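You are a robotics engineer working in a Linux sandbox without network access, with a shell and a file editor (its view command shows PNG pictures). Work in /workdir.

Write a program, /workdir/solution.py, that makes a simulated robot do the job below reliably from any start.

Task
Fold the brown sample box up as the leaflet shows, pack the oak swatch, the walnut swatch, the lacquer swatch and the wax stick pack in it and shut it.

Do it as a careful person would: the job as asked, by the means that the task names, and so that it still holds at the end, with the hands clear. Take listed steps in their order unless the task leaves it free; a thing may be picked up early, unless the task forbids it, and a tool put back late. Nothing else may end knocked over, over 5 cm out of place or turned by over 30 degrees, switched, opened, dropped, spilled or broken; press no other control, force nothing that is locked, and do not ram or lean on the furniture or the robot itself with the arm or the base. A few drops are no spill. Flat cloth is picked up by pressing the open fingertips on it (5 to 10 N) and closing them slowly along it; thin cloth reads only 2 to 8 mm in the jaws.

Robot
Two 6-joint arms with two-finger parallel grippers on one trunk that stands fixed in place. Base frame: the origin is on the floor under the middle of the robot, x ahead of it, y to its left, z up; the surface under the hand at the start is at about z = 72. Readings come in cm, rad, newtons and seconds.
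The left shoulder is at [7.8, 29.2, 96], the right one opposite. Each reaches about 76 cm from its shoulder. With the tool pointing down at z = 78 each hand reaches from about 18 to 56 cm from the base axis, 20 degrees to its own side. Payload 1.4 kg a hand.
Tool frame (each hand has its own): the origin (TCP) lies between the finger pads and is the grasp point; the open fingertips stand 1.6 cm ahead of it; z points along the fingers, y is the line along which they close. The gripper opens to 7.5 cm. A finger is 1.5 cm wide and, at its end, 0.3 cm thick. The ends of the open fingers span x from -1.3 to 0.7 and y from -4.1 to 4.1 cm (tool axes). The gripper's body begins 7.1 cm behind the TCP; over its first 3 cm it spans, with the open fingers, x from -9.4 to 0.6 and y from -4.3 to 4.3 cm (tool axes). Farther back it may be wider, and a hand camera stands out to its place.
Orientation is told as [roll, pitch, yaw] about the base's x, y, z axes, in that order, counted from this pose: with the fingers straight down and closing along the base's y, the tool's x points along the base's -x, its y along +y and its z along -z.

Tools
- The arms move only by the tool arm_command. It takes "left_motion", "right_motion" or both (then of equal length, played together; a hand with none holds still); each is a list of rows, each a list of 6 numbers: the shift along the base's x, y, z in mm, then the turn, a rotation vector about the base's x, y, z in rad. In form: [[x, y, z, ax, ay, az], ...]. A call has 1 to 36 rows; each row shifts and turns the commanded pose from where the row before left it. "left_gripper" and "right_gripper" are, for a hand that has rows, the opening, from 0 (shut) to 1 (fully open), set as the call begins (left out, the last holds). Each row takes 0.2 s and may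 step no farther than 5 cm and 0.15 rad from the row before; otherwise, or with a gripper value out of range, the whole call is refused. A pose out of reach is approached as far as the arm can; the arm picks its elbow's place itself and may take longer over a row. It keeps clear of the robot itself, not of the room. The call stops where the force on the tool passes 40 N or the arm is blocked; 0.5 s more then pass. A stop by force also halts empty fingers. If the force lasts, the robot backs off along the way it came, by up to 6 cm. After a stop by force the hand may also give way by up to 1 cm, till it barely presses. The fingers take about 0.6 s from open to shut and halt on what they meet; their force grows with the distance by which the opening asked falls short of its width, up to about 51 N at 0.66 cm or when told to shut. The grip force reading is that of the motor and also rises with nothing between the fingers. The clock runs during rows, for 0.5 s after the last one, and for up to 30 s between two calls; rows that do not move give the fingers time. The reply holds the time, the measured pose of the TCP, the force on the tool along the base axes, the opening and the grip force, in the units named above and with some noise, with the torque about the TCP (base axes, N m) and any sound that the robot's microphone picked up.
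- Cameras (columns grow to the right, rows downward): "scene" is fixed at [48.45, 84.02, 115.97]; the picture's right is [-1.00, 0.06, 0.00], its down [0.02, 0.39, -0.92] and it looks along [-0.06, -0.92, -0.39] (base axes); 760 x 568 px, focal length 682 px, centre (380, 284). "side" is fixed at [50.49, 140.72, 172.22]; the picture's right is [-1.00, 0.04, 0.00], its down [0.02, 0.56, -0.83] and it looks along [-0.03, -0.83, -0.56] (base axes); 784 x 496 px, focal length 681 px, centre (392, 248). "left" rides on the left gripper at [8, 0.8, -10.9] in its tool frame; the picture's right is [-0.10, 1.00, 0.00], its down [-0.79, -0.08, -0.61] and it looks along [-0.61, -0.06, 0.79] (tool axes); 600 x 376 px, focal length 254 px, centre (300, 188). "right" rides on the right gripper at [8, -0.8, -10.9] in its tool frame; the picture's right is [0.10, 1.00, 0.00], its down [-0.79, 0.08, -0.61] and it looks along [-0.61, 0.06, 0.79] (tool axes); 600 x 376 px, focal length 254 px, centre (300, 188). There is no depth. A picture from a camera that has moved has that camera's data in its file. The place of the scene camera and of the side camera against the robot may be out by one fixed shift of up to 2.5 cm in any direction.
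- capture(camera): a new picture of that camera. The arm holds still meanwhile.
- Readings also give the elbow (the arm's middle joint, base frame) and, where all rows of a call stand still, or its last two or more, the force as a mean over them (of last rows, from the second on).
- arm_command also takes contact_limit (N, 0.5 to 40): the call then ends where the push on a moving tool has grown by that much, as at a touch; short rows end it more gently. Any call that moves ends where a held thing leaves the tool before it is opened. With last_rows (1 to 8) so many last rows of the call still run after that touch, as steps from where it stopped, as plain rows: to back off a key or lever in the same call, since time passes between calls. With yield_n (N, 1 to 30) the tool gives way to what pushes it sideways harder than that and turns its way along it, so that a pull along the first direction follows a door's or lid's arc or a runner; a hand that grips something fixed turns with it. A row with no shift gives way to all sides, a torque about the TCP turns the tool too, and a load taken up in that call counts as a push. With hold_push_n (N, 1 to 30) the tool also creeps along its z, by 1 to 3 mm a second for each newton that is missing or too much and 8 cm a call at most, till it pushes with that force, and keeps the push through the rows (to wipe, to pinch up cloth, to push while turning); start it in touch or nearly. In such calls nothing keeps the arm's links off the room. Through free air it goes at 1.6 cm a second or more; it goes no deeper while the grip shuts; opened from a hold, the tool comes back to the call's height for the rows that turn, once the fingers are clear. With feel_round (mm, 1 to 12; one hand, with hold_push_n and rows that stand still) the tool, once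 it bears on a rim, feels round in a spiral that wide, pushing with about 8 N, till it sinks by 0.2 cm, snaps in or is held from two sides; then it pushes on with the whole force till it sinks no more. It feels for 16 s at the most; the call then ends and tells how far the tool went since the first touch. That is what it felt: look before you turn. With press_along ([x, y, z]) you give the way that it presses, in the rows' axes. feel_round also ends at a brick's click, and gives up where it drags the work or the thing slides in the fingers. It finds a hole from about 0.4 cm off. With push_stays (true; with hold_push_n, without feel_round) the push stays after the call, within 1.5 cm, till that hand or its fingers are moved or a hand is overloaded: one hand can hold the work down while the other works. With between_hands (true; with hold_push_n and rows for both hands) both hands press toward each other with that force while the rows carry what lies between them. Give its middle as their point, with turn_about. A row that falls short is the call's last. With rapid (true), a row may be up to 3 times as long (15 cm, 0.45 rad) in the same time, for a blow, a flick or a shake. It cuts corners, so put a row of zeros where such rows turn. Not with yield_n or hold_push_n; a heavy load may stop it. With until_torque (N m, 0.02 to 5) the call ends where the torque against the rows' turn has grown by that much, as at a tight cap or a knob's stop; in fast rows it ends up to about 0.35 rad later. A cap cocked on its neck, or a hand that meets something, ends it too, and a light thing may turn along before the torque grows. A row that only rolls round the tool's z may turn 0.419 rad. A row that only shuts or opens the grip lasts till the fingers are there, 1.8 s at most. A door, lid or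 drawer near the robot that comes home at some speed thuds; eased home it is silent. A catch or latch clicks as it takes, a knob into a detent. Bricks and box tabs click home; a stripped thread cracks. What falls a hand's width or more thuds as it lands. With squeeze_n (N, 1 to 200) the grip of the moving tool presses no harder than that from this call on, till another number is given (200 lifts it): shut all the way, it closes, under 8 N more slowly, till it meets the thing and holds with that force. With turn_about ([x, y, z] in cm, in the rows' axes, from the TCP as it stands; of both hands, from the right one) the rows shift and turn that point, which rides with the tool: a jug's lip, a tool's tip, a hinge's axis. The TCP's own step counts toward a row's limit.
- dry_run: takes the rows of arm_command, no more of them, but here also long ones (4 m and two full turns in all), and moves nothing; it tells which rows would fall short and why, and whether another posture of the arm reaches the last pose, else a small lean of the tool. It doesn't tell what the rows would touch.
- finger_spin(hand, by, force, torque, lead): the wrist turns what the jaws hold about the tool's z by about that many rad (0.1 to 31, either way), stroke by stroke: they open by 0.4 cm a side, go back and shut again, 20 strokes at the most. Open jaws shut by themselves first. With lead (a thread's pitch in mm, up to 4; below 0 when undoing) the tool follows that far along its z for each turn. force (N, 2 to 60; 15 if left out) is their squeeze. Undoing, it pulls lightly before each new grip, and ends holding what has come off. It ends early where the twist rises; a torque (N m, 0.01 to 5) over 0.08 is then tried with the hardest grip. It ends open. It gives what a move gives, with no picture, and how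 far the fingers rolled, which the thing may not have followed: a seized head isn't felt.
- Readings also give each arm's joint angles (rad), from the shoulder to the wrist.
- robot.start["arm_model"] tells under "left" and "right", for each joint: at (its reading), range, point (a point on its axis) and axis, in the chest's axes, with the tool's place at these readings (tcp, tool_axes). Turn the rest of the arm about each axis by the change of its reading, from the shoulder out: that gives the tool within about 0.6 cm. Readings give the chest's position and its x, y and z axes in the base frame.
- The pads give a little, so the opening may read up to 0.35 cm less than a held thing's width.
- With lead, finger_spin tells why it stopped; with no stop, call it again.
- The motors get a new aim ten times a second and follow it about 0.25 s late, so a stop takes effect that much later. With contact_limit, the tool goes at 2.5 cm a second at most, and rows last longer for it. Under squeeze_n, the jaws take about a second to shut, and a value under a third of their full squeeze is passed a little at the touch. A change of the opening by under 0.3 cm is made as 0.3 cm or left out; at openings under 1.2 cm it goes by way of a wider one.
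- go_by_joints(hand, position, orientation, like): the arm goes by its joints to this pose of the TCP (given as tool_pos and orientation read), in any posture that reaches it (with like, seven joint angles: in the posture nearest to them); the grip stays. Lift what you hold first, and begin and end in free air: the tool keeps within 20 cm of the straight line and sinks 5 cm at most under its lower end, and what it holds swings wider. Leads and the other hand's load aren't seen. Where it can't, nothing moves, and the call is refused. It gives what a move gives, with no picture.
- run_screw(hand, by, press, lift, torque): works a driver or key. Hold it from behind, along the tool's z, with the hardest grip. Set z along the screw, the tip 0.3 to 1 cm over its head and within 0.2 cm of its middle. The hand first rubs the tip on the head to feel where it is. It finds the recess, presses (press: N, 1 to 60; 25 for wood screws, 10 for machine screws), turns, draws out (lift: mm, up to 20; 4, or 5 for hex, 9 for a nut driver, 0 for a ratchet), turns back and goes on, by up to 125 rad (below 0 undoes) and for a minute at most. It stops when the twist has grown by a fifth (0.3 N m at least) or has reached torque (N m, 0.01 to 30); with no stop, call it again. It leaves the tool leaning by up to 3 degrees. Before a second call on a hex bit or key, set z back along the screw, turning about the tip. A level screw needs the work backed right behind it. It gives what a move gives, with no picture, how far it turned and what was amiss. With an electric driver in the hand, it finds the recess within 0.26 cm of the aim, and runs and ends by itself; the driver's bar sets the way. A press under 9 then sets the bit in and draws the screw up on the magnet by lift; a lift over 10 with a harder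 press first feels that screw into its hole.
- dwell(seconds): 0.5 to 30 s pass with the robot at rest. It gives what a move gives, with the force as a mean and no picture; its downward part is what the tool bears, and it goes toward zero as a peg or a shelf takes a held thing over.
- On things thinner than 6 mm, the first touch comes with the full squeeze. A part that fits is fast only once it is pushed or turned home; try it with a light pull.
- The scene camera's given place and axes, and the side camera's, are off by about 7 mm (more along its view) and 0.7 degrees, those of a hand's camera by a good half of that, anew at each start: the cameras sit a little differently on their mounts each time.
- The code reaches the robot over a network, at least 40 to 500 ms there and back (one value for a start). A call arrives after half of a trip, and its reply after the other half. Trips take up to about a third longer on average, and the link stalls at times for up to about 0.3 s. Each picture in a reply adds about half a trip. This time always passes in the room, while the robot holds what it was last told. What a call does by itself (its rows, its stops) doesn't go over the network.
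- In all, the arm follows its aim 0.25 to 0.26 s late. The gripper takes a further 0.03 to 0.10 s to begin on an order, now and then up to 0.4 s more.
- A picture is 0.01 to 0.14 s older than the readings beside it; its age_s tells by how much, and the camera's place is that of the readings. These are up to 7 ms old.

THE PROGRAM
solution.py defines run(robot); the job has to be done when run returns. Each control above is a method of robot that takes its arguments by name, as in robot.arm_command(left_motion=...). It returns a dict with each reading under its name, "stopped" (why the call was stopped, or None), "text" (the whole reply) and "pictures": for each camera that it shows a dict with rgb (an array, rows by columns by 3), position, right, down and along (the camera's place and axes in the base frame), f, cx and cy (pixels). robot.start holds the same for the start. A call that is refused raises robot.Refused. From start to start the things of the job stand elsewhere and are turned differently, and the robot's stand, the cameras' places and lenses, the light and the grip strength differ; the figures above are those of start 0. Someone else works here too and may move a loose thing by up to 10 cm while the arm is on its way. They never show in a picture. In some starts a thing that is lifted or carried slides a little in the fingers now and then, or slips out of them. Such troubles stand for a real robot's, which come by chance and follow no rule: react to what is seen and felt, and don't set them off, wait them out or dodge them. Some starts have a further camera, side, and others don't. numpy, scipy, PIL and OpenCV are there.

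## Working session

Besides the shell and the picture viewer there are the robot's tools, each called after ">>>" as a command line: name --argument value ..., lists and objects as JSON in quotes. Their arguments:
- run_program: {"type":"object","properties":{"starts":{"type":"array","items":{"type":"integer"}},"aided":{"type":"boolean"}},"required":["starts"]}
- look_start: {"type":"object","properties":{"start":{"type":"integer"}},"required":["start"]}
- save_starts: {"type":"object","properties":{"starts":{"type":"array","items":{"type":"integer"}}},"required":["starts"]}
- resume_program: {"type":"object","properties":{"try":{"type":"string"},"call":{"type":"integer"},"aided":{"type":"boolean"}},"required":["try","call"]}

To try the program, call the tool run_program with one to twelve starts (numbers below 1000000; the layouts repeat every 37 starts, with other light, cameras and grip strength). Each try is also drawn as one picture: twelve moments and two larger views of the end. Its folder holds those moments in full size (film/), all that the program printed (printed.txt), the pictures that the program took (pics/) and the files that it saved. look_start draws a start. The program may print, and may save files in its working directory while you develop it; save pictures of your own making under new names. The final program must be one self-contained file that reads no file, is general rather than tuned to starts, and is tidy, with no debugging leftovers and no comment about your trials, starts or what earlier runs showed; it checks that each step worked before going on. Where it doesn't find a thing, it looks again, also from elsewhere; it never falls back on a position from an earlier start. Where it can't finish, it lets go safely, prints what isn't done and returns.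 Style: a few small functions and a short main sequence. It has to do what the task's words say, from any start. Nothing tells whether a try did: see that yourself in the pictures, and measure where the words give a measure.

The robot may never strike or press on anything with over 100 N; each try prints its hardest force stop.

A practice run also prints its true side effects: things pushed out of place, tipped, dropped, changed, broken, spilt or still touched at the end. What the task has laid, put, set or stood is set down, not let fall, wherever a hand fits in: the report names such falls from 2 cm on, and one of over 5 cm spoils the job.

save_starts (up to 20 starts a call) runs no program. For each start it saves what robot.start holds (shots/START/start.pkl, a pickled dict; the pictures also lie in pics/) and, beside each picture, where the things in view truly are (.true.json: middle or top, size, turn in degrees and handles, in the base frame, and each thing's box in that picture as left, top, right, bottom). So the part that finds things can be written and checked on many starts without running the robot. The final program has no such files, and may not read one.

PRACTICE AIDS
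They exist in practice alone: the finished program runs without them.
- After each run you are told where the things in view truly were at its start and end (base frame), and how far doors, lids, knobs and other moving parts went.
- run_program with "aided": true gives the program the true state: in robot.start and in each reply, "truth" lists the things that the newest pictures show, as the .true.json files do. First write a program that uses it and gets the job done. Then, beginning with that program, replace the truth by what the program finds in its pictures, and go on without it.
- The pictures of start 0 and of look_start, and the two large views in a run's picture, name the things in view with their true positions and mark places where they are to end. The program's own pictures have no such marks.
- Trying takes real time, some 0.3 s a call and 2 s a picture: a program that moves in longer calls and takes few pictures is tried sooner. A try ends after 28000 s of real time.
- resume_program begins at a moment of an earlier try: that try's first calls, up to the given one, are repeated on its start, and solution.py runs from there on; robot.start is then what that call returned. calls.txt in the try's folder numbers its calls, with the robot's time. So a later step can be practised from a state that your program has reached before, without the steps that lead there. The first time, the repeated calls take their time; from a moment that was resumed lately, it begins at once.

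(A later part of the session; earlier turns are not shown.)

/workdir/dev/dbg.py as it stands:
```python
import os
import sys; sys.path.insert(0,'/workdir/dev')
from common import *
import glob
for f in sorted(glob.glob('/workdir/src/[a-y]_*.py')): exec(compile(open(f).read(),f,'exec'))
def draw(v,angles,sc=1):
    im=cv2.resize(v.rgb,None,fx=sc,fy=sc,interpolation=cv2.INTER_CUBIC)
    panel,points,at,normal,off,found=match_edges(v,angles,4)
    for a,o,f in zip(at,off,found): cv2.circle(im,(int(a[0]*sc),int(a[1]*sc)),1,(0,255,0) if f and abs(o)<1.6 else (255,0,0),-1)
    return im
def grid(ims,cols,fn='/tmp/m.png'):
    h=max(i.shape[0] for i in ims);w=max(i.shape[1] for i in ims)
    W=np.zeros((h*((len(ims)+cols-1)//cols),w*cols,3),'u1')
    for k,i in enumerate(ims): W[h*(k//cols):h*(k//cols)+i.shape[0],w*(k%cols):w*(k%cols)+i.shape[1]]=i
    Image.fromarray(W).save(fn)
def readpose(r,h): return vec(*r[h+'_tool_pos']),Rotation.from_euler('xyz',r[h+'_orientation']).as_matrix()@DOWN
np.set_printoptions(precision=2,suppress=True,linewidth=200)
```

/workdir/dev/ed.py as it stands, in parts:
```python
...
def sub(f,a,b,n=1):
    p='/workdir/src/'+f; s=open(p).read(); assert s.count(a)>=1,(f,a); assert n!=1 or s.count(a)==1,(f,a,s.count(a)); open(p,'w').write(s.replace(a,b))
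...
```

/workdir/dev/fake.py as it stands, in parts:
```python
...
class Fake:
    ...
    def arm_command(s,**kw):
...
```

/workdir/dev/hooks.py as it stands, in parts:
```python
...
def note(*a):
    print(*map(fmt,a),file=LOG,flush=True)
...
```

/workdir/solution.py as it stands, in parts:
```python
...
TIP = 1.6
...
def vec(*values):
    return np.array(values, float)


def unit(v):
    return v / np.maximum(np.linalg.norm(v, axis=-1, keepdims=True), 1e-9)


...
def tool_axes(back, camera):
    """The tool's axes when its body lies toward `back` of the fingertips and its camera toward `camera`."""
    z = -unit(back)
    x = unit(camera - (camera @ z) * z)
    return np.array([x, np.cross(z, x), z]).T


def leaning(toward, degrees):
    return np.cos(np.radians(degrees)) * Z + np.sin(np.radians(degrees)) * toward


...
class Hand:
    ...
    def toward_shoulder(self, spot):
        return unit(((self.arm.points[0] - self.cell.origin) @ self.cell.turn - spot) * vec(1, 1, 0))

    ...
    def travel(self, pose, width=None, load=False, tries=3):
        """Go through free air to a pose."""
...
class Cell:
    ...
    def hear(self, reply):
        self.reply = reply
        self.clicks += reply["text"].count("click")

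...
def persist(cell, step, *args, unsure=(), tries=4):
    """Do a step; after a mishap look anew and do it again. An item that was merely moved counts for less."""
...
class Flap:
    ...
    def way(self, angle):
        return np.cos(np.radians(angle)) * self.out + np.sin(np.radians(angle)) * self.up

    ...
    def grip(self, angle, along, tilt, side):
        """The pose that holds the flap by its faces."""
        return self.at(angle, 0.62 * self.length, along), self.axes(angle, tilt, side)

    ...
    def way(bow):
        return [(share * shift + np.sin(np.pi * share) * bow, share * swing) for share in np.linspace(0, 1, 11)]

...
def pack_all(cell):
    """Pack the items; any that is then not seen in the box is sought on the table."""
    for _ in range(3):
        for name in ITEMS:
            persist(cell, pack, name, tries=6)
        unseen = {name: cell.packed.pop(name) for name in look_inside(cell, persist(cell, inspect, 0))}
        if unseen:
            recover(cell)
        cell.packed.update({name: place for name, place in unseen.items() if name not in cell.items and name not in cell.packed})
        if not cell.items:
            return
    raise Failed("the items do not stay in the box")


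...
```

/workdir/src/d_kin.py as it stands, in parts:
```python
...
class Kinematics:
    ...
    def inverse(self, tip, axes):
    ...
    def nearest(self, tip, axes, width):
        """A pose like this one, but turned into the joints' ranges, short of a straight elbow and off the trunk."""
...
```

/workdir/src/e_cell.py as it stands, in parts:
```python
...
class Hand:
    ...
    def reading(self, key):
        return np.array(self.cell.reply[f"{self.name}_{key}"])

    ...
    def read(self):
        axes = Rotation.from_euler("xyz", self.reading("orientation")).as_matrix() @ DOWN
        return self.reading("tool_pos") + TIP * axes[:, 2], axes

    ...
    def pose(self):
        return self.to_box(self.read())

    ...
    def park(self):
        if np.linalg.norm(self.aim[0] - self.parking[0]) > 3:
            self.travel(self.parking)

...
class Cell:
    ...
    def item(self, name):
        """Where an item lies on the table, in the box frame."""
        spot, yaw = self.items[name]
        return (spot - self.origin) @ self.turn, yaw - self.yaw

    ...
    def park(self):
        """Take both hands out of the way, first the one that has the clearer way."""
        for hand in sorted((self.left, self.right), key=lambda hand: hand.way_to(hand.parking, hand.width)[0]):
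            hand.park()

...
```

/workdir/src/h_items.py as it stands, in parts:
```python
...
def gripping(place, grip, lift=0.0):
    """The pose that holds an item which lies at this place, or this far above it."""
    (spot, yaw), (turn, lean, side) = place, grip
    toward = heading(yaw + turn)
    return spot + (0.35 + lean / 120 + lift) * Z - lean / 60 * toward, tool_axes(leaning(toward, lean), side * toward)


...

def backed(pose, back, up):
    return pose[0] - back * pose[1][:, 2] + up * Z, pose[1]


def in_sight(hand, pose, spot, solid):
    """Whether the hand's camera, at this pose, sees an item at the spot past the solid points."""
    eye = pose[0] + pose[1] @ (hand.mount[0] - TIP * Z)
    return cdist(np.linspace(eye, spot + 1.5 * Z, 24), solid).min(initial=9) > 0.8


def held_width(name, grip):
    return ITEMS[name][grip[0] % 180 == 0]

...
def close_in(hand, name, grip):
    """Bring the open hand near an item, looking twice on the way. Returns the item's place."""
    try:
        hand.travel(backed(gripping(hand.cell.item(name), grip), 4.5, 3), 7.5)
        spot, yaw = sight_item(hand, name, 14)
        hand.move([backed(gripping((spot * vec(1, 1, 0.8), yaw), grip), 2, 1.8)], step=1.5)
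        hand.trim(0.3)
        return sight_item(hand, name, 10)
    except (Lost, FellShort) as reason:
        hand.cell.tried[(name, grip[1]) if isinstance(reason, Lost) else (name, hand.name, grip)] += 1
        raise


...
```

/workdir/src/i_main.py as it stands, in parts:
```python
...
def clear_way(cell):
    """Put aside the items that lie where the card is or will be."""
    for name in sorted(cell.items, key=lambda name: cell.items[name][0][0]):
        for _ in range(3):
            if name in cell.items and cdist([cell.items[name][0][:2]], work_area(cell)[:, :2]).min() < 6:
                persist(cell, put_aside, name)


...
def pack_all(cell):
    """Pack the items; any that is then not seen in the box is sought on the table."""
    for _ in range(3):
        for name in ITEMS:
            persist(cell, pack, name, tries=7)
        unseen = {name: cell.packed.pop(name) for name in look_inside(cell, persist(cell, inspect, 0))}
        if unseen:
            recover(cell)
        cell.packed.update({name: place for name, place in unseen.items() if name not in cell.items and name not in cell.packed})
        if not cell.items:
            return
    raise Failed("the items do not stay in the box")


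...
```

```bash
cd /workdir; cp /tmp/solution_079.py solution.py; for d in runs/082_*; do echo "== $d $(wc -l < $d/calls.txt)"; grep -E -e '--- (draw|carry)|on top|drawn|  aim|FAILED|CLEARED|FARTHEST|REACH|FINISHED|bent elbow|  sight|Traceback|Error' $d/log.txt | cut -c1-175 | head -n 48; done
```

```text
== runs/082_start109 98
--- carry lacquer swatch left 270 22 1 [-24.85,-21.62,0.0] -330.28 2
  sight 12 lacquer swatch [0.4,0.5,0.4] -1.09 0.87
  sight 14 lacquer swatch [0.3,0.3,-0.0] -0.44 0.85
CLEARED 27
FARTHEST walnut swatch 67.46
--- draw walnut swatch left 48 0 90 0 [70.94,11.69,72.0] [59.54,15.43,72.0]
  sight 29 walnut swatch [1.1,0.1,0.2] -0.53 0.84
  on top 32 l tip [-36.3,-5.7,2.4] w 0.0 g 39 F [0,0,6]  boxerr [0.2,-0.5] -0.8
  aim [-36.45,-5.78,2.2] [69.8, 10.8, 72.9]
  drawn 33 l tip [-30.8,-16.5,0.6] w 0.0 g 38 F [-2,3,5]  boxerr [0.2,-0.5] -0.8
  aim [-31.51,-16.24,2.2] [69.8, 10.8, 72.9] 86.0
  sight 35 walnut swatch None None -0.67
!!! FAILED 35 put_aside walnut swatch the walnut swatch is not where it was
--- draw walnut swatch left 48 0 90 0 [70.95,11.37,72.0] [58.98,12.08,72.0]
  sight 51 walnut swatch [0.8,-0.2,0.1] -0.06 0.88
  on top 53 l tip [-36.4,-6.2,2.4] w 0.0 g 34 F [0,-1,6]  boxerr [0.2,-0.6] -0.6
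  aim [-36.43,-6.02,2.14] [69.8, 10.8, 72.9]
  drawn 54 l tip [-29.1,-15.1,0.7] w 0.0 g 34 F [-3,4,1]  boxerr [0.2,-0.6] -0.6
  aim [-28.74,-14.32,2.14] [69.8, 10.8, 72.9] 86.0
  sight 56 walnut swatch None None -0.43
!!! FAILED 56 put_aside walnut swatch the walnut swatch is not where it was
--- draw walnut swatch left 48 0 90 0 [71.02,11.42,72.0] [59.04,12.12,72.0]
  sight 72 walnut swatch [0.9,-0.2,0.1] -0.86 0.9
  on top 74 l tip [-36.5,-6.1,2.5] w 0.0 g 39 F [-1,0,6]  boxerr [0.3,-0.6] -0.7
  aim [-36.39,-5.93,2.14] [69.8, 10.8, 72.9]
  drawn 75 l tip [-29.2,-15.1,0.7] w 0.0 g 39 F [-3,2,3]  boxerr [0.3,-0.6] -0.7
  aim [-28.79,-14.26,2.14] [69.8, 10.8, 72.9] 86.0
  sight 77 walnut swatch None None -0.42
!!! FAILED 77 put_aside walnut swatch the walnut swatch is not where it was
--- draw walnut swatch left 48 0 90 0 [71.1,11.42,72.0] [59.12,12.1,72.0]
  sight 93 walnut swatch [0.9,-0.2,0.2] -0.19 0.91
  on top 95 l tip [-36.5,-6.0,2.4] w 0.0 g 34 F [1,-2,7]  boxerr [0.3,-0.6] -0.7
  aim [-36.33,-5.91,2.15] [69.8, 10.8, 72.9]
  drawn 96 l tip [-29.3,-15.0,0.7] w 0.0 g 34 F [-2,2,4]  boxerr [0.3,-0.6] -0.7
  aim [-28.78,-14.19,2.15] [69.8, 10.8, 72.9] 86.0
  sight 98 walnut swatch None None -0.43
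!!! FAILED 98 put_aside walnut swatch the walnut swatch is not where it was
Traceback (most recent call last):
== runs/082_start114 26
CLEARED 9
FARTHEST wax stick pack 70.18
--- draw wax stick pack left 58 0 90 0 [74.26,13.7,72.0] [59.1,18.8,72.0]
  sight 12 wax stick pack [-0.3,0.5,0.1] 0.76 0.96
  on top 15 l tip [-38.8,-20.0,1.9] w 0.0 g 39 F [0,0,6]  boxerr [-0.3,-0.7] -0.4
  aim [-38.89,-19.97,2.08] [74.2, 13.6, 72.9]
  drawn 16 l tip [-24.1,-28.5,0.1] w 0.0 g 39 F [-2,1,2]  boxerr [-0.3,-0.7] -0.4
  aim [-24.77,-28.43,2.08] [70.5, 14.6, 72.9] -179.0
  sight 18 wax stick pack [-11.1,6.6,-0.2] 2.12 -0.34
REACH 67.06
--- draw wax stick pack left 48 0 90 0 [71.25,14.52,72.0] [59.88,18.34,72.0]
  sight 20 wax stick pack [0.5,0.4,0.1] -5.31 0.99
  on top 22 l tip [-34.9,-21.7,1.8] w 0.0 g 40 F [1,-1,7]  boxerr [-0.3,-0.7] -0.4
  aim [-35.32,-21.4,2.1] [70.5, 14.6, 72.9]
  drawn 23 l tip [-24.3,-28.0,0.1] w 0.0 g 39 F [-2,1,2]  boxerr [-0.3,-0.7] -0.4
  aim [-25.45,-27.82,2.1] [70.5, 14.6, 72.9] -179.0
  sight 25 wax stick pack [-10.3,5.9,-0.2] 2.43 -0.74
REACH 66.98
FINISHED
== runs/082_start115 90
CLEARED 9
FARTHEST walnut swatch 72.09
--- draw walnut swatch left 58 0 -90 0 [76.63,15.58,72.0] [66.4,9.31,72.0]
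  sight 12 walnut swatch [1.1,1.9,-1.8] 3.95 0.86
!!! FAILED 15 put_aside walnut swatch stopped in row 1 (left hand): the arm was blocked; the commanded pose is now the measured one
--- draw walnut swatch left 62 -25 -90 0.7 [76.13,15.26,72.0] [70.62,9.46,72.0]
  sight 32 walnut swatch [0.6,2.3,-2.0] 4.26 0.88
!!! FAILED 35 put_aside walnut swatch stopped in row 12 (left hand): the arm was blocked (hand on something outside); the commanded pose is now the measured one
--- draw walnut swatch left 58 0 -90 0 [75.11,15.37,72.0] [59.78,10.82,72.0]
  sight 51 walnut swatch [0.5,2.0,-1.9] 3.12 0.85
!!! FAILED 55 put_aside walnut swatch stopped in row 11 (left hand): the arm was blocked (hand on something outside); the commanded pose is now the measured one
--- draw walnut swatch left 48 0 90 0 [69.98,16.4,72.0] [59.75,10.13,72.0]
  sight 71 walnut swatch [2.2,-2.8,-0.6] 5.12 0.8
!!! FAILED 71 put_aside walnut swatch the walnut swatch was moved
--- carry wax stick pack left 180 22 1 [-22.79,-16.38,0.0] -248.32 1
  sight 73 wax stick pack [0.9,0.8,-0.4] 2.21 0.58
  sight 76 wax stick pack [-0.2,0.4,-0.9] -0.7 0.79
REACH 61.82
FINISHED
== runs/082_start116 107
--- carry wax stick pack right 270 22 1 [28.09,16.91,0.0] -352.7 3
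  sight 12 wax stick pack [0.3,0.4,0.1] 2.46 0.99
  sight 15 wax stick pack [-0.2,-0.1,0.1] -0.19 1.0
--- carry oak swatch left 90 22 1 [-27.52,-29.71,0.0] -154.7 3
  sight 34 oak swatch [0.2,1.5,0.9] 1.96 0.94
  sight 37 oak swatch [0.5,0.3,0.7] 2.06 0.96
!!! FAILED 41 put_aside oak swatch stopped in row 5 (left hand): the held thing left the tool; the commanded pose is now the measured one
--- carry oak swatch left 270 12 1 [-27.83,-29.75,0.0] -334.7 2
  sight 58 oak swatch [0.3,1.4,0.8] -2.39 0.99
  sight 60 oak swatch [0.2,0.3,0.7] 4.39 0.99
--- carry lacquer swatch left 180 42 1 [-44.79,-30.37,0.0] -228.91 3
  sight 74 lacquer swatch [0.0,2.4,0.9] -4.2 0.93
  sight 77 lacquer swatch [0.6,0.0,0.9] 4.34 0.95
CLEARED 98
FARTHEST lacquer swatch 61.19
--- draw lacquer swatch left 20 0 -90 0 [66.0,18.0,72.0] [58.01,18.29,72.0]
  sight 100 lacquer swatch [-0.2,0.9,1.1] -2.45 0.89
  on top 103 l tip [-42.5,-23.5,3.1] w 0.0 g 41 F [1,-3,8]  boxerr [0.2,-0.4] -0.9
  aim [-43.1,-23.04,3.08] [65.7, 18.6, 72.9]
  drawn 104 l tip [-37.7,-28.7,3.2] w 0.0 g 41 F [-2,3,6]  boxerr [0.2,-0.4] -0.9
  aim [-37.24,-29.59,3.08] [58.9, 19.3, 72.9] 164.0
  sight 106 lacquer swatch [-0.8,1.0,1.1] -0.51 0.9
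REACH 54.53
FINISHED
== runs/082_start119 81
--- carry lacquer swatch left 180 30 1 [-47.71,-9.39,0.0] -249.64 3
  sight 12 lacquer swatch [-2.5,2.5,0.2] 1.6 0.93
!!! FAILED 12 put_aside lacquer swatch the lacquer swatch was moved
--- carry lacquer swatch left 180 36 1 [-47.71,-9.39,0.0] -249.64 3
  sight 14 lacquer swatch [-2.1,1.7,-0.1] -0.69 0.93
  sight 16 lacquer swatch [0.1,-0.1,-0.1] 0.85 0.94
--- carry oak swatch right 0 36 1 [25.95,25.48,0.0] -98.14 3
  sight 30 oak swatch [-0.1,-0.1,0.6] 0.23 0.94
  sight 32 oak swatch [-0.0,0.0,0.4] -0.44 0.95
CLEARED 44
FARTHEST walnut swatch 68.71
--- draw walnut swatch left 48 0 -90 0 [71.12,8.04,72.0] [55.79,12.63,72.0]
  sight 47 walnut swatch [2.4,1.3,-0.4] 0.23 0.9
  on top 51 l tip [-44.7,15.6,1.4] w 0.0 g 37 F [1,-6,9]  boxerr [0.3,0.0] -0.3
  aim [-44.85,15.85,1.64] [70.4, 5.5, 72.9]
  drawn 52 l tip [-42.3,-1.8,-0.4] w 0.0 g 38 F [0,2,2]  boxerr [0.3,0.0] -0.3
  aim [-43.1,-0.92,1.64] [70.4, 5.6, 72.9] 103.0
  sight 54 walnut swatch [-2.1,17.5,-1.0] 1.37 -0.57
REACH 70.28
--- draw walnut swatch left 58 0 90 0 [71.78,5.24,72.0] [58.17,13.64,72.0]
  sight 56 walnut swatch [0.2,-0.9,-0.7] -0.88 0.92
!!! FAILED 58 put_aside walnut swatch stopped in row 11 (left hand): the arm was blocked (hand on something outside); the commanded pose is now the measured one
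--- draw walnut swatch left 48 0 -90 0 [71.13,7.95,72.0] [55.78,12.43,72.0]
  sight 74 walnut swatch [2.2,0.6,-0.3] -0.41 0.9
  on top 77 l tip [-44.9,14.9,1.5] w 0.0 g 41 F [-1,-1,6]  boxerr [0.2,-0.6] -0.7
  aim [-45.0,14.98,1.72] [70.0, 5.7, 72.9]
  drawn 78 l tip [-42.5,-2.0,-0.4] w 0.0 g 41 F [-1,3,1]  boxerr [0.2,-0.6] -0.7
  aim [-43.01,-1.1,1.72] [69.9, 5.7, 72.9] 106.0
  sight 80 walnut swatch [-2.0,16.9,-0.9] 1.23 -0.52
REACH 69.78
FINISHED
```

```bash
cd /workdir; cp -r src /tmp/src_draw; diff /tmp/src_079/h_items.py src/h_items.py | grep -v '^>' | cut -c1-170; echo ------; sed -n 1,110p /tmp/src_079/h_items.py; grep -n "def stretching" -A8 src/e_cell.py; grep -n "mount" src/*.py dev/fake.py | head; grep -c "bent elbow" runs/082_*/log.txt
```

```text
2c2,3
< # A grip is (turn from the item's x axis toward which the hand leans, lean, camera side, shift toward the near end).
---
4c5
< GRIPS = [(turn, lean, side, 0) for lean, side in ((12, 1), (22, 1), (0, 1), (30, 1), (36, 1), (42, 1), (12, -1), (22, -1))
---
6,8c7,8
< FAR_GRIPS = [(turn + sign * skew, lean, 1, short) for lean, skew, short in (
<     (46, 0, 1.2), (46, 14, 1.2), (48, 0, 2.1), (48, 26, 0.8), (51, 0, 2.3), (51, 14, 1.8), (53, 0, 2.6), (53, 16, 2.3))
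<     for turn in (90, 270, 0, 180) for sign in ((1, -1) if skew else (1,))]
---
14c14
<     (spot, yaw), (turn, lean, side, short) = place, grip
---
16,17c16,33
<     height = 0.35 + lean / 120 + max(lean - 48, 0) / 9
<     return spot + (height + lift) * Z + (short - lean / 60) * toward, tool_axes(leaning(toward, lean), side * toward)
---
21c37
<     return ITEMS[name][abs(wrap(grip[0], 180)) < 45]
---
30c46
<     return hand.reaches(path, width) and not any(hand_meets(pose, width, solid, 0.2 if grip[1] < 48 else -0.2) for pose in path)
---
46c62,72
< def plan_carry(cell, name, goals, grips=GRIPS):
---
55,59c81
<         grips = [grip for grip in grips if not between_fingers(gripping(cell.item(name), grip), solid)]
<         ways = [(hand, grip) for grip, hand in product(grips, (cell.left, cell.right))
<                 if can_work_at(hand, cell.item(name), grip, 7.5, solid)]
<         ways.sort(key=lambda way: cell.tried[name, way[0].name, way[1]] + cell.tried[name, way[1][1]])
<         for hand, grip in (way for goal, way in product(goals, ways) if suited(*way, goal)):
---
86,89d107
<     def backed(place, back, up):
<         tip, axes = gripping(place, grip)
<         return tip - back * axes[:, 2] + up * Z, axes
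< 
91c109
<         hand.travel(backed(hand.cell.item(name), 4.5, 3), 7.5)
---
93c111
<         hand.move([backed((spot * vec(1, 1, 0.8), yaw), 2, 1.8)], step=1.5)
---
113c131
<     if not ITEMS[name][0] - 0.55 < hand.width < ITEMS[name][1] + 0.35 + abs(wrap(grip[0], 90)) / 16:
---
117,118c135,136
<     tip, axes = gripping(place, grip, 4)
<     hand.move([(tip - grip[3] * axes[:, 2], axes)], step=1, carrying=True)
---
152c170
<     place = place[0] - 0.25 * slide * Y, place[1] + 90 * (abs(width - held_width(name, grip)) > 0.65 + abs(wrap(grip[0], 90)) / 16)
---
181c199
<     except Failed:
---
183c201,203
<         if name not in {**cell.items, **cell.packed} and cdist([tip[:2]], card_points(cell.angles)[:, :2]).min() > 7:
---
215,222c235,289
< def plan_aside(cell, name):
<     """A way to take an item to where it is out of the way and easy to take; a far one is taken by its near end."""
<     goals = [[place] for place in spare_places(cell, name)]
<     for grips, bend in ((GRIPS, 0.55), (FAR_GRIPS, 0.7), (FAR_GRIPS, 0.5), (FAR_GRIPS, 0.3), (FAR_GRIPS, 0.1)):
<         with cell.stretching(bend):
<             way = plan_carry(cell, name, goals, grips)
<         if way:
<             return way
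---
226c293
<     """Move an item out of the way, or else another one that hinders the hand from taking it."""
---
231c298
<         way = plan_aside(cell, moved)
---
233a301,304
------
# ---- The items ----
# A grip is (turn from the item's x axis toward which the hand leans, lean, camera side, shift toward the near end).

GRIPS = [(turn, lean, side, 0) for lean, side in ((12, 1), (22, 1), (0, 1), (30, 1), (36, 1), (42, 1), (12, -1), (22, -1))
         for turn in (90, 270, 0, 180)]
FAR_GRIPS = [(turn + sign * skew, lean, 1, short) for lean, skew, short in (
    (46, 0, 1.2), (46, 14, 1.2), (48, 0, 2.1), (48, 26, 0.8), (51, 0, 2.3), (51, 14, 1.8), (53, 0, 2.6), (53, 16, 2.3))
    for turn in (90, 270, 0, 180) for sign in ((1, -1) if skew else (1,))]
PLACES_IN_BOX = [vec(x, y, CARD) for y in (3.3, -2.6) for x in (-3.2, 3.2)]


def gripping(place, grip, lift=0.0):
    """The pose that holds an item which lies at this place, or this far above it."""
    (spot, yaw), (turn, lean, side, short) = place, grip
    toward = heading(yaw + turn)
    height = 0.35 + lean / 120 + max(lean - 48, 0) / 9
    return spot + (height + lift) * Z + (short - lean / 60) * toward, tool_axes(leaning(toward, lean), side * toward)


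def held_width(name, grip):
    return ITEMS[name][abs(wrap(grip[0], 180)) < 45]


def item_points(name, place):
    return np.mgrid[-0.5:0.51:0.125, -0.5:0.51:0.125, 0.5:1.1:0.5].reshape(3, -1).T * ITEMS[name] @ turn_z(place[1]).T + place[0]


def can_work_at(hand, place, grip, width, solid):
    path = [gripping(place, grip, lift) for lift in (0, 3, 7)]
    return hand.reaches(path, width) and not any(hand_meets(pose, width, solid, 0.2 if grip[1] < 48 else -0.2) for pose in path)


def between_fingers(pose, points):
    """Whether the open fingers would close on any of the points."""
    x, y, z = ((points - pose[0]) @ pose[1]).T
    return ((np.abs(y) < 3.9) & (np.abs(z + 4) < 4) & (x < 0.6) & (x > 0.8 * z - 0.6)).any()


def solid_points(cell, but):
    """Points of the standing card and of all the items but one."""
    solid = np.concatenate([card_points(cell.angles, ["floor"])] + [item_points(*packed) for packed in cell.packed.items()]
                           + [item_points(other, cell.item(other)) for other in cell.items if other != but])
    return solid[solid[:, 2] > 0.6]


def plan_carry(cell, name, goals, grips=GRIPS):
    """A hand, a grip, and a few of the goals (lists of places, the best first) that suit both ends of the way."""
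    solid = solid_points(cell, name)

    def suited(hand, grip, goal):
        return next(((spot, toward - grip[0]) for spot, toward in goal if can_work_at(
            hand, (spot, toward - grip[0]), grip, held_width(name, grip) + 1.1 if spot[2] > 0.1 else 7.5, solid)), None)

    with cell.table.ignoring_items():
        grips = [grip for grip in grips if not between_fingers(gripping(cell.item(name), grip), solid)]
        ways = [(hand, grip) for grip, hand in product(grips, (cell.left, cell.right))
                if can_work_at(hand, cell.item(name), grip, 7.5, solid)]
        ways.sort(key=lambda way: cell.tried[name, way[0].name, way[1]] + cell.tried[name, way[1][1]])
        for hand, grip in (way for goal, way in product(goals, ways) if suited(*way, goal)):
            places = []
            for goal in goals:
                if len(places) < 3 and all(np.linalg.norm(goal[0][0] - spot) > 5 for spot, _ in places):
                    places += filter(None, [suited(hand, grip, goal)])
            return hand, grip, places


def sight_item(hand, name, reach):
    """Look for an item where it was, or else within a reach. Returns its place, with the height that the hand's readings give it."""
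    cell, view = hand.cell, hand.view()
    spot, yaw = cell.item(name)
    *found, fill = fit_item(view, name, spot, hidden_parts(view, cell.angles), yaw)
    if fill < 0.4 or np.linalg.norm(found[0] - spot) > 4:
        found = find_item([view], cell.angles, name, spot, reach, yaw)
    note("  sight", cell.robot.n, name, found and (found[0] - spot).round(1), found and wrap(found[1] - yaw, 180), fill)  # dev
    if not found or not cell.table.near(cell.in_base(found[0])):
        raise Lost(f"the {name} is not where it was")
    found = found[0], yaw + wrap(found[1] - yaw, 180)
    cell.note_item(name, found)
    if np.linalg.norm((found[0] - spot)[:2]) > 3.5 or abs(found[1] - yaw) > 15:
        raise Moved(f"the {name} was moved")
    return found


def close_in(hand, name, grip):
    """Bring the open hand near an item, looking twice on the way. Returns the item's place."""
    def backed(place, back, up):
        tip, axes = gripping(place, grip)
        return tip - back * axes[:, 2] + up * Z, axes

    try:
        hand.travel(backed(hand.cell.item(name), 4.5, 3), 7.5)
        spot, yaw = sight_item(hand, name, 14)
        hand.move([backed((spot * vec(1, 1, 0.8), yaw), 2, 1.8)], step=1.5)
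        hand.trim(0.3)
        return sight_item(hand, name, 10)
    except (Lost, FellShort) as reason:
        hand.cell.tried[(name, grip[1]) if isinstance(reason, Lost) else (name, hand.name, grip)] += 1
        raise


def pick_up(hand, name, grip):
    place = close_in(hand, name, grip)
    if between_fingers(gripping(hand.cell.item(name), grip), solid_points(hand.cell, name)):
        raise Moved(f"the {name} lies too near to something else")
    with suppress(FellShort):
        hand.move([gripping(place, grip, 1.8)], step=0.8)
        hand.trim(0.2)
    with suppress(FellShort):
        hand.move([gripping(place, grip, -0.1)], step=0.5, settle=1)
    hand.move([hand.aim], 0, squeeze_n=11, settle=7)
345:    def stretching(self, bend):
346-        """Plan for a while with elbows that straighten up to this bend."""
347-        self.left.arm.least_bend = self.right.arm.least_bend = bend
348-        try:
349-            yield
350-        finally:
351-            self.left.arm.least_bend = self.right.arm.least_bend = Kinematics.least_bend
352-
353-    def play(self, rows, count, options):
src/c_view.py:209:def camera_mount(pictures, tool):
src/e_cell.py:21:        self.mount = camera_mount([cell.reply["pictures"][name]], (tip - TIP * axes[:, 2], axes))
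src/e_cell.py:228:        view.eye, view.axes, view.reading = tip + axes @ (self.mount[0] - TIP * Z), axes @ self.mount[1], self.read()
src/e_cell.py:232:        axes = view.axes @ self.mount[1].T
src/e_cell.py:233:        return view.eye - axes @ (self.mount[0] - TIP * Z), axes
src/h_items.py:32:    eye = pose[0] + pose[1] @ (hand.mount[0] - TIP * Z)
runs/082_start109/log.txt:0
runs/082_start114/log.txt:0
runs/082_start115/log.txt:0
runs/082_start116/log.txt:0
runs/082_start119/log.txt:0
```

```bash
cd /workdir; grep -n "nearest(" src/*.py; sed -n 84,116p src/d_kin.py; sed -n 112,212p src/e_cell.py; tail -n 14 runs/081_start116/calls.txt | cut -c1-220
```

```text
src/d_kin.py:100:    def nearest(self, tip, axes, width):
src/e_cell.py:94:                for new_tip, new_axes in between((tip, axes), self.arm.nearest(*wanted, width), 4.7, 0.149):
src/e_cell.py:167:        tip, axes = self.arm.nearest(tip + 3 * unit(self.arm.points[0] - tip) + Z, axes, self.width)
        ahead, up = np.sin(pitch), np.cos(pitch)
        roll = np.arctan2(x1 * np.sin(bend) - z1 * (x0 * ahead + x2 * up), x0 * up - x2 * ahead)
        out = np.hypot(wrist[..., 0], wrist[..., 1]) - shoulder[0] - last[1] * ahead
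        high = wrist[..., 2] - shoulder[1] - last[1] * up
        a, b = upper[1], np.hypot(*fore)
        knee = np.arccos(np.clip((out ** 2 + high ** 2 - a ** 2 - b ** 2) / (2 * a * b), -1, 1))
        lift = np.arctan2(out, high) - np.arctan2(b * np.sin(knee), a + b * np.cos(knee))
        elbow = knee - np.arctan2(*fore)
        return np.stack([swing, lift, elbow, pitch - lift - elbow, bend, roll], -1)

    def spare(self, tip, axes, width):
        """How far (rad) a pose lies within the joints' ranges; below 0 if it is out of reach."""
        joints, (low, high) = self.inverse(tip, axes), self.limits.T
        return np.min([np.minimum(joints - low, high - joints).min(-1), (joints[..., 2] - self.least_bend) / 4,
                       trunk_gap(tip, axes, width) / 15], 0)

    def nearest(self, tip, axes, width):
        """A pose like this one, but turned into the joints' ranges, short of a straight elbow and off the trunk."""
        for _ in range(24):
            joints = self.inverse(tip, axes)
            allowed = np.clip(joints, *self.limits.T)
            if joints[2] < 0.45:
                tip = tip + 0.25 * unit((self.points[0] - tip) * vec(1, 1, 0))
            elif np.abs(allowed - joints).max() > 0.005:
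                axes = self.forward(allowed)[1]
            else:
                break
        return tip + np.clip(-trunk_gap(tip, axes, width), 0, 2) * X, axes

    def shape(self, tip, axes, width):
        """Balls that cover the hand and the arm; the forearm stands off to the outside of the elbow."""
        _, _, jacobian, points = self.forward(self.inverse(tip, axes))
        hand = hand_points(width) @ axes.T + tip
        for _ in range(4):
            miss = (pose[0] - self.pose[0]) * weights
            if np.linalg.norm(miss) < within:
                break
            self.lead = np.clip(self.lead + miss, -most, most)
            self.move([pose])
        note("  trim", self.cell.robot.n, self.lead, (pose[0] - self.pose[0]), np.degrees(rotvec(pose[1] @ self.pose[1].T)).round(1))  # dev

    def lowest(self, pose):
        return pose[0][2] + (hand_points(round(self.width, 1)) @ pose[1][2]).min()

    def touch(self, pose, height=0.0):
        """Lower the fingertips lightly onto the table, or onto something this high, and correct the hand's height by it."""
        for depth in (0.1, 0.55, 1.0, 1.45):
            before = self.lowest(self.pose)
            self.move([(pose[0] + (height - depth - self.lowest(pose)) * Z, pose[1])], step=0.7, settle=1)
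            if self.force[2] > 16 or depth > 0.1 and before - self.lowest(self.pose) < 0.17:
                break
        note("  felt", self.cell.robot.n, depth, self.lowest(self.pose) - height, self.force)  # dev
        self.offset = self.offset - np.clip(self.lowest(self.pose) - height + 0.08, -1.2, 1.2) * Z

    def ease(self, most=15):
        """Raise the poses to come if the hand presses down harder than this."""
        self.offset = self.offset - max(self.force[2] - most, 0) / 25 * Z

    def arc(self, start, goal, rise):
        """Poses (base frame) that lead evenly in the joints from one pose to another, rising on the way."""
        low, high = self.arm.limits.T
        corners = [np.clip(self.arm.inverse(tip + lift * Z, axes), low + 0.06 * (lift > 0), high - 0.06 * (lift > 0))
                   for (tip, axes), lift in ((start, 0), (start, rise), (goal, rise), (goal, 0))]
        return [self.arm.forward(joints)[:2] for a, b in zip(corners, corners[1:])
                for joints in np.linspace(a, b, int(np.ceil(np.abs(b - a).max() / 0.1 - 0.01)) + 1)[1:]] + [goal]

    def hazards(self, path, width, card, other, load):
        """At how many of these poses (base frame) the arm comes too near to anything."""
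        tips, axes = stacked(path)
        count = self.obstructed(tips, axes, width).sum() + (trunk_gap(tips, axes, width) < 0).sum()
        for pose in path:
            tip, own = self.to_box(pose)
            count += hand_meets((tip + own[:, 2], own), width, card, 1.0) or tip[2] < 3
            count += gap(self.arm.shape(*pose, width), other) < 2.5
            count += load and ((np.linalg.norm((card - tip)[:, :2], axis=1) < 4.5) & (card[:, 2] > tip[2] - 1.8)).any()
        return count

    def way_to(self, pose, width, load=False):
        """The cost and the poses (base frame) of the safest way through free air to a pose."""
        other = self.cell.other(self)
        card, other = card_points(self.cell.angles), other.arm.shape(*other.read(), round(other.width, 1))
        paths = [self.arc(self.command, self.to_base(pose), rise) for rise in (0, 4, 9, 15, 22)]
        return min(((100 * self.hazards(path, round(width, 1), card, other, load) + len(path), path) for path in paths),
                   key=lambda way: way[0])

    def bend_elbow(self):
        """Bring the arm back, by its joints, from a stretch in which its elbow may have passed the straight line."""
        tip, axes = self.read()
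        tip, axes = self.arm.nearest(tip + 3 * unit(self.arm.points[0] - tip) + Z, axes, self.width)
        with suppress(self.cell.robot.Refused):
            self.cell.hear(self.cell.robot.go_by_joints(
                hand=self.name, position=(tip - TIP * axes[:, 2]).tolist(), like=np.insert(self.arm.inverse(tip, axes), 2, 0).tolist(),
                orientation=Rotation.from_matrix(axes @ DOWN).as_euler("xyz").tolist()))
            self.command = tip, axes
        note("  bent elbow", self.cell.robot.n, self.reading("joint angles"), self.read()[0] - tip)  # dev

    def travel(self, pose, width=None, load=False, tries=3):
        """Go through free air to a pose."""
        if self.reading("joint angles")[3] < 0.3:
            self.bend_elbow()
        if self.arm.spare(*self.to_base(pose), self.width if width is None else width) < -0.06:
            raise Failed(f"the {self.name} hand cannot reach {np.round(pose[0])}")
        path = self.way_to(pose, max(self.width, width or 0), load)[1]
        note("  hazards", self.name, self.way_to(pose, max(self.width, width or 0), load)[0] // 100) if HAZ and self.way_to(pose, max(self.width, width or 0), load)[0] > 99 else 0  # dev
        self.lead = np.zeros(3)
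        try:
            self.move([self.to_box(pose) for pose in path], width,
                      step=2.5 if load else 4.5, turn=0.1 if load else 0.145, carrying=load)
        except FellShort:
            if tries == 1:
                raise
            if "would meet" in self.cell.reply["text"]:
                with suppress(FellShort):
                    self.move([(self.aim[0] + vec(3, 2 * self.side, 2) @ self.cell.turn, self.aim[1])], carrying=load)
            self.travel(pose, width, load, tries - 1)
        tip, axes = self.read()
        if np.linalg.norm(tip - self.command[0]) > 1.2 or np.linalg.norm(rotvec(axes @ self.command[1].T)) > 0.021:
            note("resync", self.name, tip - self.command[0])  # dev
            self.command = tip, axes

    def relax(self):
        """Stay in place, without any push."""
        self.lead = np.zeros(3)
        self.move([self.pose], settle=1)

    def withdraw(self, path, **options):
        """Follow poses that lead away from the work; where the arm falls short, go on farther from the trunk."""
        for shift in (0, 1.5, 3, 4.5):
            with suppress(FellShort):
                return self.move([(tip + shift * X @ self.cell.turn, axes) for tip, axes in path[-1 if shift else 0:]], **options)

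    def back_off(self, distance):
        """Draw the fingers back along themselves, without any push."""
        tip, axes = self.pose
78 154.4 s capture
79 156.3 s arm_command
80 157.3 s arm_command
81 158.5 s arm_command
82 162.2 s arm_command
83 163.4 s arm_command
84 164.6 s arm_command
85 165.9 s arm_command
86 167.5 s arm_command
87 169.1 s arm_command
88 175.8 s arm_command
89 176.9 s arm_command
90 179.1 s go_by_joints
91 180.1 s go_by_joints
```

```bash
cd /workdir; cp /tmp/src_079/h_items.py /tmp/src_079/d_kin.py /tmp/src_079/i_main.py src/
python3 - <<'E'
exec(open('/workdir/dev/ed.py').read())
sub('e_cell.py','''        tip, axes = self.arm.nearest(tip + 3 * unit(self.arm.points[0] - tip) + Z, axes, self.width)
''','''        inward = [(tip + way * unit((self.arm.points[0] - tip) * vec(1, 1, 0)) + Z, axes) for way in range(3, 10)]
        tip, axes = self.arm.nearest(*next((pose for pose in inward if self.arm.inverse(*pose)[2] > 0.45), inward[-1]), self.width)
''')
sub('e_cell.py','self.reading("joint angles")[3] < 0.3','self.reading("joint angles")[3] < 0.12')
sub('h_items.py','''def held_width(name, grip):''','''def backed(pose, back, up):
    return pose[0] - back * pose[1][:, 2] + up * Z, pose[1]


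def out_of_sight(hand, place, grip, solid):
    """Whether the solid points hide an item from the hand's camera at its last look before the grip."""
    tip, axes = backed(gripping(place, grip), 2, 1.8)
    eye = tip + axes @ (hand.mount[0] - TIP * Z)
    return cdist(np.linspace(eye, place[0] + 1.5 * Z, 24), solid).min(initial=9) < 0.8


def held_width(name, grip):''')
sub('h_items.py','''        ways.sort(key=lambda way: cell.tried[name, way[0].name, way[1]] + cell.tried[name, way[1][1]])
''','''        ways.sort(key=lambda way: cell.tried[name, way[0].name, way[1]] + cell.tried[name, way[1][1]]
                  + 1.5 * out_of_sight(way[0], cell.item(name), way[1], solid))
''')
sub('h_items.py','''    def backed(place, back, up):
        tip, axes = gripping(place, grip)
        return tip - back * axes[:, 2] + up * Z, axes

''','')
sub('h_items.py','backed(hand.cell.item(name), 4.5, 3)','backed(gripping(hand.cell.item(name), grip), 4.5, 3)')
sub('h_items.py','backed((spot * vec(1, 1, 0.8), yaw), 2, 1.8)','backed(gripping((spot * vec(1, 1, 0.8), yaw), grip), 2, 1.8)')
sub('i_main.py','persist(cell, pack, name, tries=6)','persist(cell, pack, name, tries=7)')
E
dev/strip /tmp/solution_hyb.py; diff /tmp/solution_079.py /tmp/solution_hyb.py
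cat > dev/x24.py <<'E'
def job(robot):
    cell=Cell(robot)
    persist(cell,survey,tries=2)
    clear_way(cell)
    cell.park(); note('FINISHED', robot.n)
E
dev/mk2 dev/x24.py; python3 -m py_compile solution.py && echo ok
(nice -n 19 dev/dry x19.py 0 1 2 3 4 5 8 12 20 35 6 7 9 10 > /tmp/dry_hyb.txt 2>&1 &)
```

```text
2502 lines; longest 135
1039a1040,1050
>     def bend_elbow(self):
>         """Bring the arm back, by its joints, from a stretch in which its elbow may have passed the straight line."""
>         tip, axes = self.read()
>         inward = [(tip + way * unit((self.arm.points[0] - tip) * vec(1, 1, 0)) + Z, axes) for way in range(3, 10)]
>         tip, axes = self.arm.nearest(*next((pose for pose in inward if self.arm.inverse(*pose)[2] > 0.45), inward[-1]), self.width)
>         with suppress(self.cell.robot.Refused):
>             self.cell.hear(self.cell.robot.go_by_joints(
>                 hand=self.name, position=(tip - TIP * axes[:, 2]).tolist(), like=np.insert(self.arm.inverse(tip, axes), 2, 0).tolist(),
>                 orientation=Rotation.from_matrix(axes @ DOWN).as_euler("xyz").tolist()))
>             self.command = tip, axes
> 
1041a1053,1054
>         if self.reading("joint angles")[3] < 0.12:
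>             self.bend_elbow()
1203c1216
<         """Let the elbows straighten up to this bend for a while."""
---
>         """Plan for a while with elbows that straighten up to this bend."""
2146a2160,2170
> def backed(pose, back, up):
>     return pose[0] - back * pose[1][:, 2] + up * Z, pose[1]
> 
> 
> def out_of_sight(hand, place, grip, solid):
>     """Whether the solid points hide an item from the hand's camera at its last look before the grip."""
>     tip, axes = backed(gripping(place, grip), 2, 1.8)
>     eye = tip + axes @ (hand.mount[0] - TIP * Z)
>     return cdist(np.linspace(eye, place[0] + 1.5 * Z, 24), solid).min(initial=9) < 0.8
> 
> 
2185c2209,2210
<         ways.sort(key=lambda way: cell.tried[name, way[0].name, way[1]] + cell.tried[name, way[1][1]])
---
>         ways.sort(key=lambda way: cell.tried[name, way[0].name, way[1]] + cell.tried[name, way[1][1]]
>                   + 1.5 * out_of_sight(way[0], cell.item(name), way[1], solid))
2212,2215d2236
<     def backed(place, back, up):
<         tip, axes = gripping(place, grip)
<         return tip - back * axes[:, 2] + up * Z, axes
< 
2217c2238
<         hand.travel(backed(hand.cell.item(name), 4.5, 3), 7.5)
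---
>         hand.travel(backed(gripping(hand.cell.item(name), grip), 4.5, 3), 7.5)
2219c2240
<         hand.move([backed((spot * vec(1, 1, 0.8), yaw), 2, 1.8)], step=1.5)
---
>         hand.move([backed(gripping((spot * vec(1, 1, 0.8), yaw), grip), 2, 1.8)], step=1.5)
2449c2470
<             persist(cell, pack, name, tries=6)
---
>             persist(cell, pack, name, tries=7)
ok
```

>>> run_program --starts '[116,119]'

```text
start 116: the program ran to its end; ended at 150 s after 75 calls; force stops 0; side effects: none; picture: runs/083_start116/film.png
truly, at the start (base frame, cm): brown sample box middle [50.5, -28.6, 72.1], turned -138.0 degrees; oak swatch middle [49.5, 0.0, 72.9], turned 42.0 degrees; brown sample box inside top [50.6, -28.8, 72.3], turned -138.0 degrees; walnut swatch middle [59.4, 9.2, 72.9], turned -100.0 degrees; lacquer swatch middle [59.1, -2.7, 72.9], turned 119.0 degrees; wax stick pack middle [45.1, 6.7, 72.9], turned 152.0 degrees; brown sample box right front ear middle [35.4, -28.4, 72.1], turned to -0.0 degrees (shut 90.0, open 0.0); brown sample box inner wall middle [40.2, -17.2, 72.1], turned to 0.0 degrees (shut 90.0, open 0.0); brown sample box wall top middle [41.9, -19.2, 72.1], turned to -0.0 degrees (shut 90.0, open 0.0); brown sample box front wall middle [43.7, -21.2, 72.1], turned to -0.0 degrees (shut 90.0, open 0.0); brown sample box right side middle [42.3, -36.0, 72.1], turned to 0.0 degrees (shut 90.0, open 0.0); brown sample box left front ear middle [51.8, -13.7, 72.1], turned to -0.0 degrees (shut 90.0, open 0.0); brown sample box right back ear middle [49.0, -43.4, 72.1], turned to 0.0 degrees (shut 90.0, open 0.0); brown sample box left side middle [58.6, -21.2, 72.1], turned to 0.0 degrees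 (shut 90.0, open 0.0); brown sample box back wall middle [57.2, -36.1, 72.1], turned to -0.0 degrees (shut 90.0, open 0.0); brown sample box left back ear middle [65.3, -28.6, 72.1], turned to 0.0 degrees (shut 90.0, open 0.0)
truly, at the end (base frame, cm): brown sample box middle [50.5, -28.6, 72.1], turned -138.0 degrees; oak swatch middle [50.2, 12.9, 72.9], turned 67.0 degrees; brown sample box inside top [50.6, -28.8, 72.3], turned -138.0 degrees; walnut swatch middle [59.4, 9.2, 72.9], turned -100.0 degrees; lacquer swatch middle [62.8, 18.6, 72.9], turned 165.0 degrees; wax stick pack middle [41.9, -60.2, 72.9], turned 49.0 degrees; brown sample box right front ear middle [35.4, -28.4, 72.1], turned to -0.0 degrees (shut 90.0, open 0.0); brown sample box right side middle [42.3, -36.0, 72.1], turned to 0.0 degrees (shut 90.0, open 0.0); brown sample box right back ear middle [49.0, -43.4, 72.1], turned to 0.0 degrees (shut 90.0, open 0.0); watch pillow middle [2.8, -62.2, 73.9], turned -45.0 degrees; brown sample box front wall middle [43.7, -21.2, 72.1], turned to -0.0 degrees (shut 90.0, open 0.0); brown sample box wall top middle [41.9, -19.2, 72.1], turned to -0.0 degrees (shut 90.0, open 0.0); brown sample box inner wall middle [40.2, -17.2, 72.1], turned to 0.0 degrees (shut 90.0, open 0.0); watch pillow middle [10.6, -70.0, 73.9], turned -45.0 degrees; brown sample box back wall middle [57.2, -36.1, 72.1], turned to -0.0 degrees (shut 90.0, open 0.0)
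truly, parts that move: brown sample box right front ear turns from 90 (shut) to 0 (open) degrees: -0 at the start, -0 to -0 on the way, -0 at the end; brown sample box inner wall turns from 90 (shut) to 0 (open) degrees: 0 at the start, 0 to 0 on the way, 0 at the end; brown sample box wall top turns from 90 (shut) to 0 (open) degrees: -0 at the start, -0 to -0 on the way, -0 at the end; brown sample box front wall turns from 90 (shut) to 0 (open) degrees: -0 at the start, -0 to -0 on the way, -0 at the end; brown sample box right side turns from 90 (shut) to 0 (open) degrees: 0 at the start, 0 to 0 on the way, 0 at the end; brown sample box left front ear turns from 90 (shut) to 0 (open) degrees: -0 at the start, -0 to -0 on the way, -0 at the end; brown sample box right back ear turns from 90 (shut) to 0 (open) degrees: 0 at the start, 0 to 0 on the way, 0 at the end; brown sample box left side turns from 90 (shut) to 0 (open) degrees: 0 at the start, 0 to 0 on the way, 0 at the end

start 119: the program ran to its end; ended at 96 s after 45 calls; force stops 0; side effects: none; picture: runs/083_start119/film.png
truly, at the start (base frame, cm): brown sample box middle [33.8, -24.8, 72.1], turned -122.0 degrees; oak swatch middle [51.4, 5.6, 72.9], turned 78.0 degrees; brown sample box inside top [33.9, -24.9, 72.3], turned -122.0 degrees; walnut swatch middle [70.4, 5.6, 72.9], turned 103.0 degrees; lacquer swatch middle [45.9, -8.6, 72.9], turned 109.0 degrees; wax stick pack middle [57.0, -13.6, 72.9], turned 79.0 degrees; brown sample box front wall middle [25.3, -19.4, 72.1], turned to -0.0 degrees (shut 90.0, open 0.0); brown sample box left side middle [39.7, -15.5, 72.1], turned to 0.0 degrees (shut 90.0, open 0.0); brown sample box wall top middle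 [23.0, -18.0, 72.1], turned to -0.0 degrees (shut 90.0, open 0.0); brown sample box left front ear middle [31.0, -10.0, 72.1], turned to -0.0 degrees (shut 90.0, open 0.0); brown sample box back wall middle [42.2, -30.2, 72.1], turned to -0.0 degrees (shut 90.0, open 0.0); brown sample box right side middle [27.8, -34.1, 72.1], turned to 0.0 degrees (shut 90.0, open 0.0); brown sample box inner wall middle [20.8, -16.6, 72.1], turned to 0.0 degrees (shut 90.0, open 0.0); brown sample box left back ear middle [48.1, -20.9, 72.1], turned to 0.0 degrees (shut 90.0, open 0.0); brown sample box right front ear middle [19.2, -28.6, 72.1], turned to -0.0 degrees (shut 90.0, open 0.0); brown sample box right back ear middle [36.3, -39.4, 72.1], turned to 0.0 degrees (shut 90.0, open 0.0)
truly, at the end (base frame, cm): brown sample box middle [33.8, -24.8, 72.1], turned -122.0 degrees; oak swatch middle [42.1, -59.2, 72.9], turned -40.0 degrees; brown sample box inside top [33.9, -24.9, 72.3], turned -122.0 degrees; walnut swatch middle [70.4, 5.6, 72.9], turned 103.0 degrees; lacquer swatch middle [50.3, 21.2, 72.9], turned 168.0 degrees; wax stick pack middle [57.0, -13.6, 72.9], turned 79.0 degrees; brown sample box right side middle [27.8, -34.1, 72.1], turned to 0.0 degrees (shut 90.0, open 0.0); brown sample box right front ear middle [19.2, -28.6, 72.1], turned to -0.0 degrees (shut 90.0, open 0.0); brown sample box right back ear middle [36.3, -39.4, 72.1], turned to 0.0 degrees (shut 90.0, open 0.0); brown sample box front wall middle [25.3, -19.4, 72.1], turned to -0.0 degrees (shut 90.0, open 0.0); brown sample box back wall middle [42.2, -30.2, 72.1], turned to -0.0 degrees (shut 90.0, open 0.0); brown sample box wall top middle [23.0, -18.0, 72.1], turned to -0.0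 degrees (shut 90.0, open 0.0); brown sample box right lid wing middle [45.1, -43.9, 72.1], turned to 0.0 degrees (shut 90.0, open 0.0); brown sample box inner wall middle [20.8, -16.6, 72.1], turned to 0.0 degrees (shut 90.0, open 0.0); brown sample box lid middle [50.2, -35.3, 72.1], turned to 0.0 degrees (shut 90.0, open 0.0); brown sample box left side middle [39.7, -15.5, 72.1], turned to 0.0 degrees (shut 90.0, open 0.0)
truly, parts that move: brown sample box front wall turns from 90 (shut) to 0 (open) degrees: -0 at the start, -0 to -0 on the way, -0 at the end; brown sample box left side turns from 90 (shut) to 0 (open) degrees: 0 at the start, 0 to 0 on the way, 0 at the end; brown sample box wall top turns from 90 (shut) to 0 (open) degrees: -0 at the start, -0 to -0 on the way, -0 at the end; brown sample box left front ear turns from 90 (shut) to 0 (open) degrees: -0 at the start, -0 to -0 on the way, -0 at the end; brown sample box back wall turns from 90 (shut) to 0 (open) degrees: -0 at the start, -0 to -0 on the way, -0 at the end; brown sample box right side turns from 90 (shut) to 0 (open) degrees: 0 at the start, 0 to 0 on the way, 0 at the end; brown sample box inner wall turns from 90 (shut) to 0 (open) degrees: 0 at the start, 0 to 0 on the way, 0 at the end; brown sample box left back ear turns from 90 (shut) to 0 (open) degrees: 0 at the start, 0 to 0 on the way, 0 at the end
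```

```bash
cd /workdir; cp /tmp/solution_079.py solution.py; for d in runs/083_*; do echo "== $d $(wc -l < $d/calls.txt) go_by_joints: $(grep -c go_by $d/calls.txt)"; grep -E -e '--- (draw|carry)|FAILED|FINISHED|bent elbow|  miss|Traceback|Error' $d/log.txt | cut -c1-200 | head -n 30; done; cat /tmp/dry_hyb.txt; grep -l FINISHED /tmp/fake/out*.txt | wc -l
```

```text
== runs/083_start116 75 go_by_joints: 0
--- carry wax stick pack right 270 22 1 0 [28.1,16.85,0.0] -352.7 3
  miss [-0.07,-0.13,-0.22] 1.02
--- carry oak swatch left 90 12 1 0 [-27.5,-29.76,0.0] -154.7 2
  miss [0.1,0.13,-0.19] 0.67
--- carry lacquer swatch left 180 42 1 0 [-44.46,-30.39,0.0] -228.91 2
  miss [-0.06,0.34,0.46] 0.73
FINISHED 75
== runs/083_start119 45 go_by_joints: 0
--- carry lacquer swatch left 180 30 1 0 [-47.77,-9.42,0.0] -249.64 3
  miss [0.28,0.24,0.0] 1.05
--- carry oak swatch right 0 30 1 0 [25.89,25.45,0.0] -98.14 3
  miss [-0.24,0.02,0.11] 0.87
FINISHED 45
35
```

```bash
cd /workdir; cat > dev/x25.py <<'E'
def job(robot):
    cell=Cell(robot)
    persist(cell,survey,tries=2)
    h=cell.left
    cell.park()
    spot=(vec(62,22,90)-cell.origin)@cell.turn
    toward=h.toward_shoulder(spot)
    h.travel((spot,tool_axes(leaning(toward,40),toward)),7.5)
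    for k in range(10):
        cell.hear(robot.arm_command(left_motion=[[12,-2,0,0,0,0]]*3))
        note('STRETCH',robot.n,h.reading('joint angles'),h.read()[0])
        if h.reading('joint angles')[3]<0.05: break
    h.command=h.read()
    h.travel((spot+6*toward,tool_axes(leaning(toward,20),toward)),7.5)
    note('BACK',robot.n,h.reading('joint angles'),h.pose[0]-spot-6*toward)
    cell.park(); note('FINISHED', robot.n, h.reading('joint angles'))
E
dev/mk2 dev/x25.py; python3 -m py_compile solution.py && echo ok; timeout 20 python3 dev/fake.py dev/x25.py 3 2>&1 | tail -n 6 | cut -c1-160; cat /tmp/dry_hyb.txt
```

```text
ok
STRETCH 13 [0.42,0.46,0.0,1.46,1.23,1.58,0.42] [98.0,16.0,90.0]
BACK 14 [0.42,0.46,0.0,1.46,1.23,1.58,0.42] [-0.0,-0.0,0.0]
FINISHED 15 [0.42,0.46,0.0,1.46,1.23,1.58,0.42]
END 

1.1s
```

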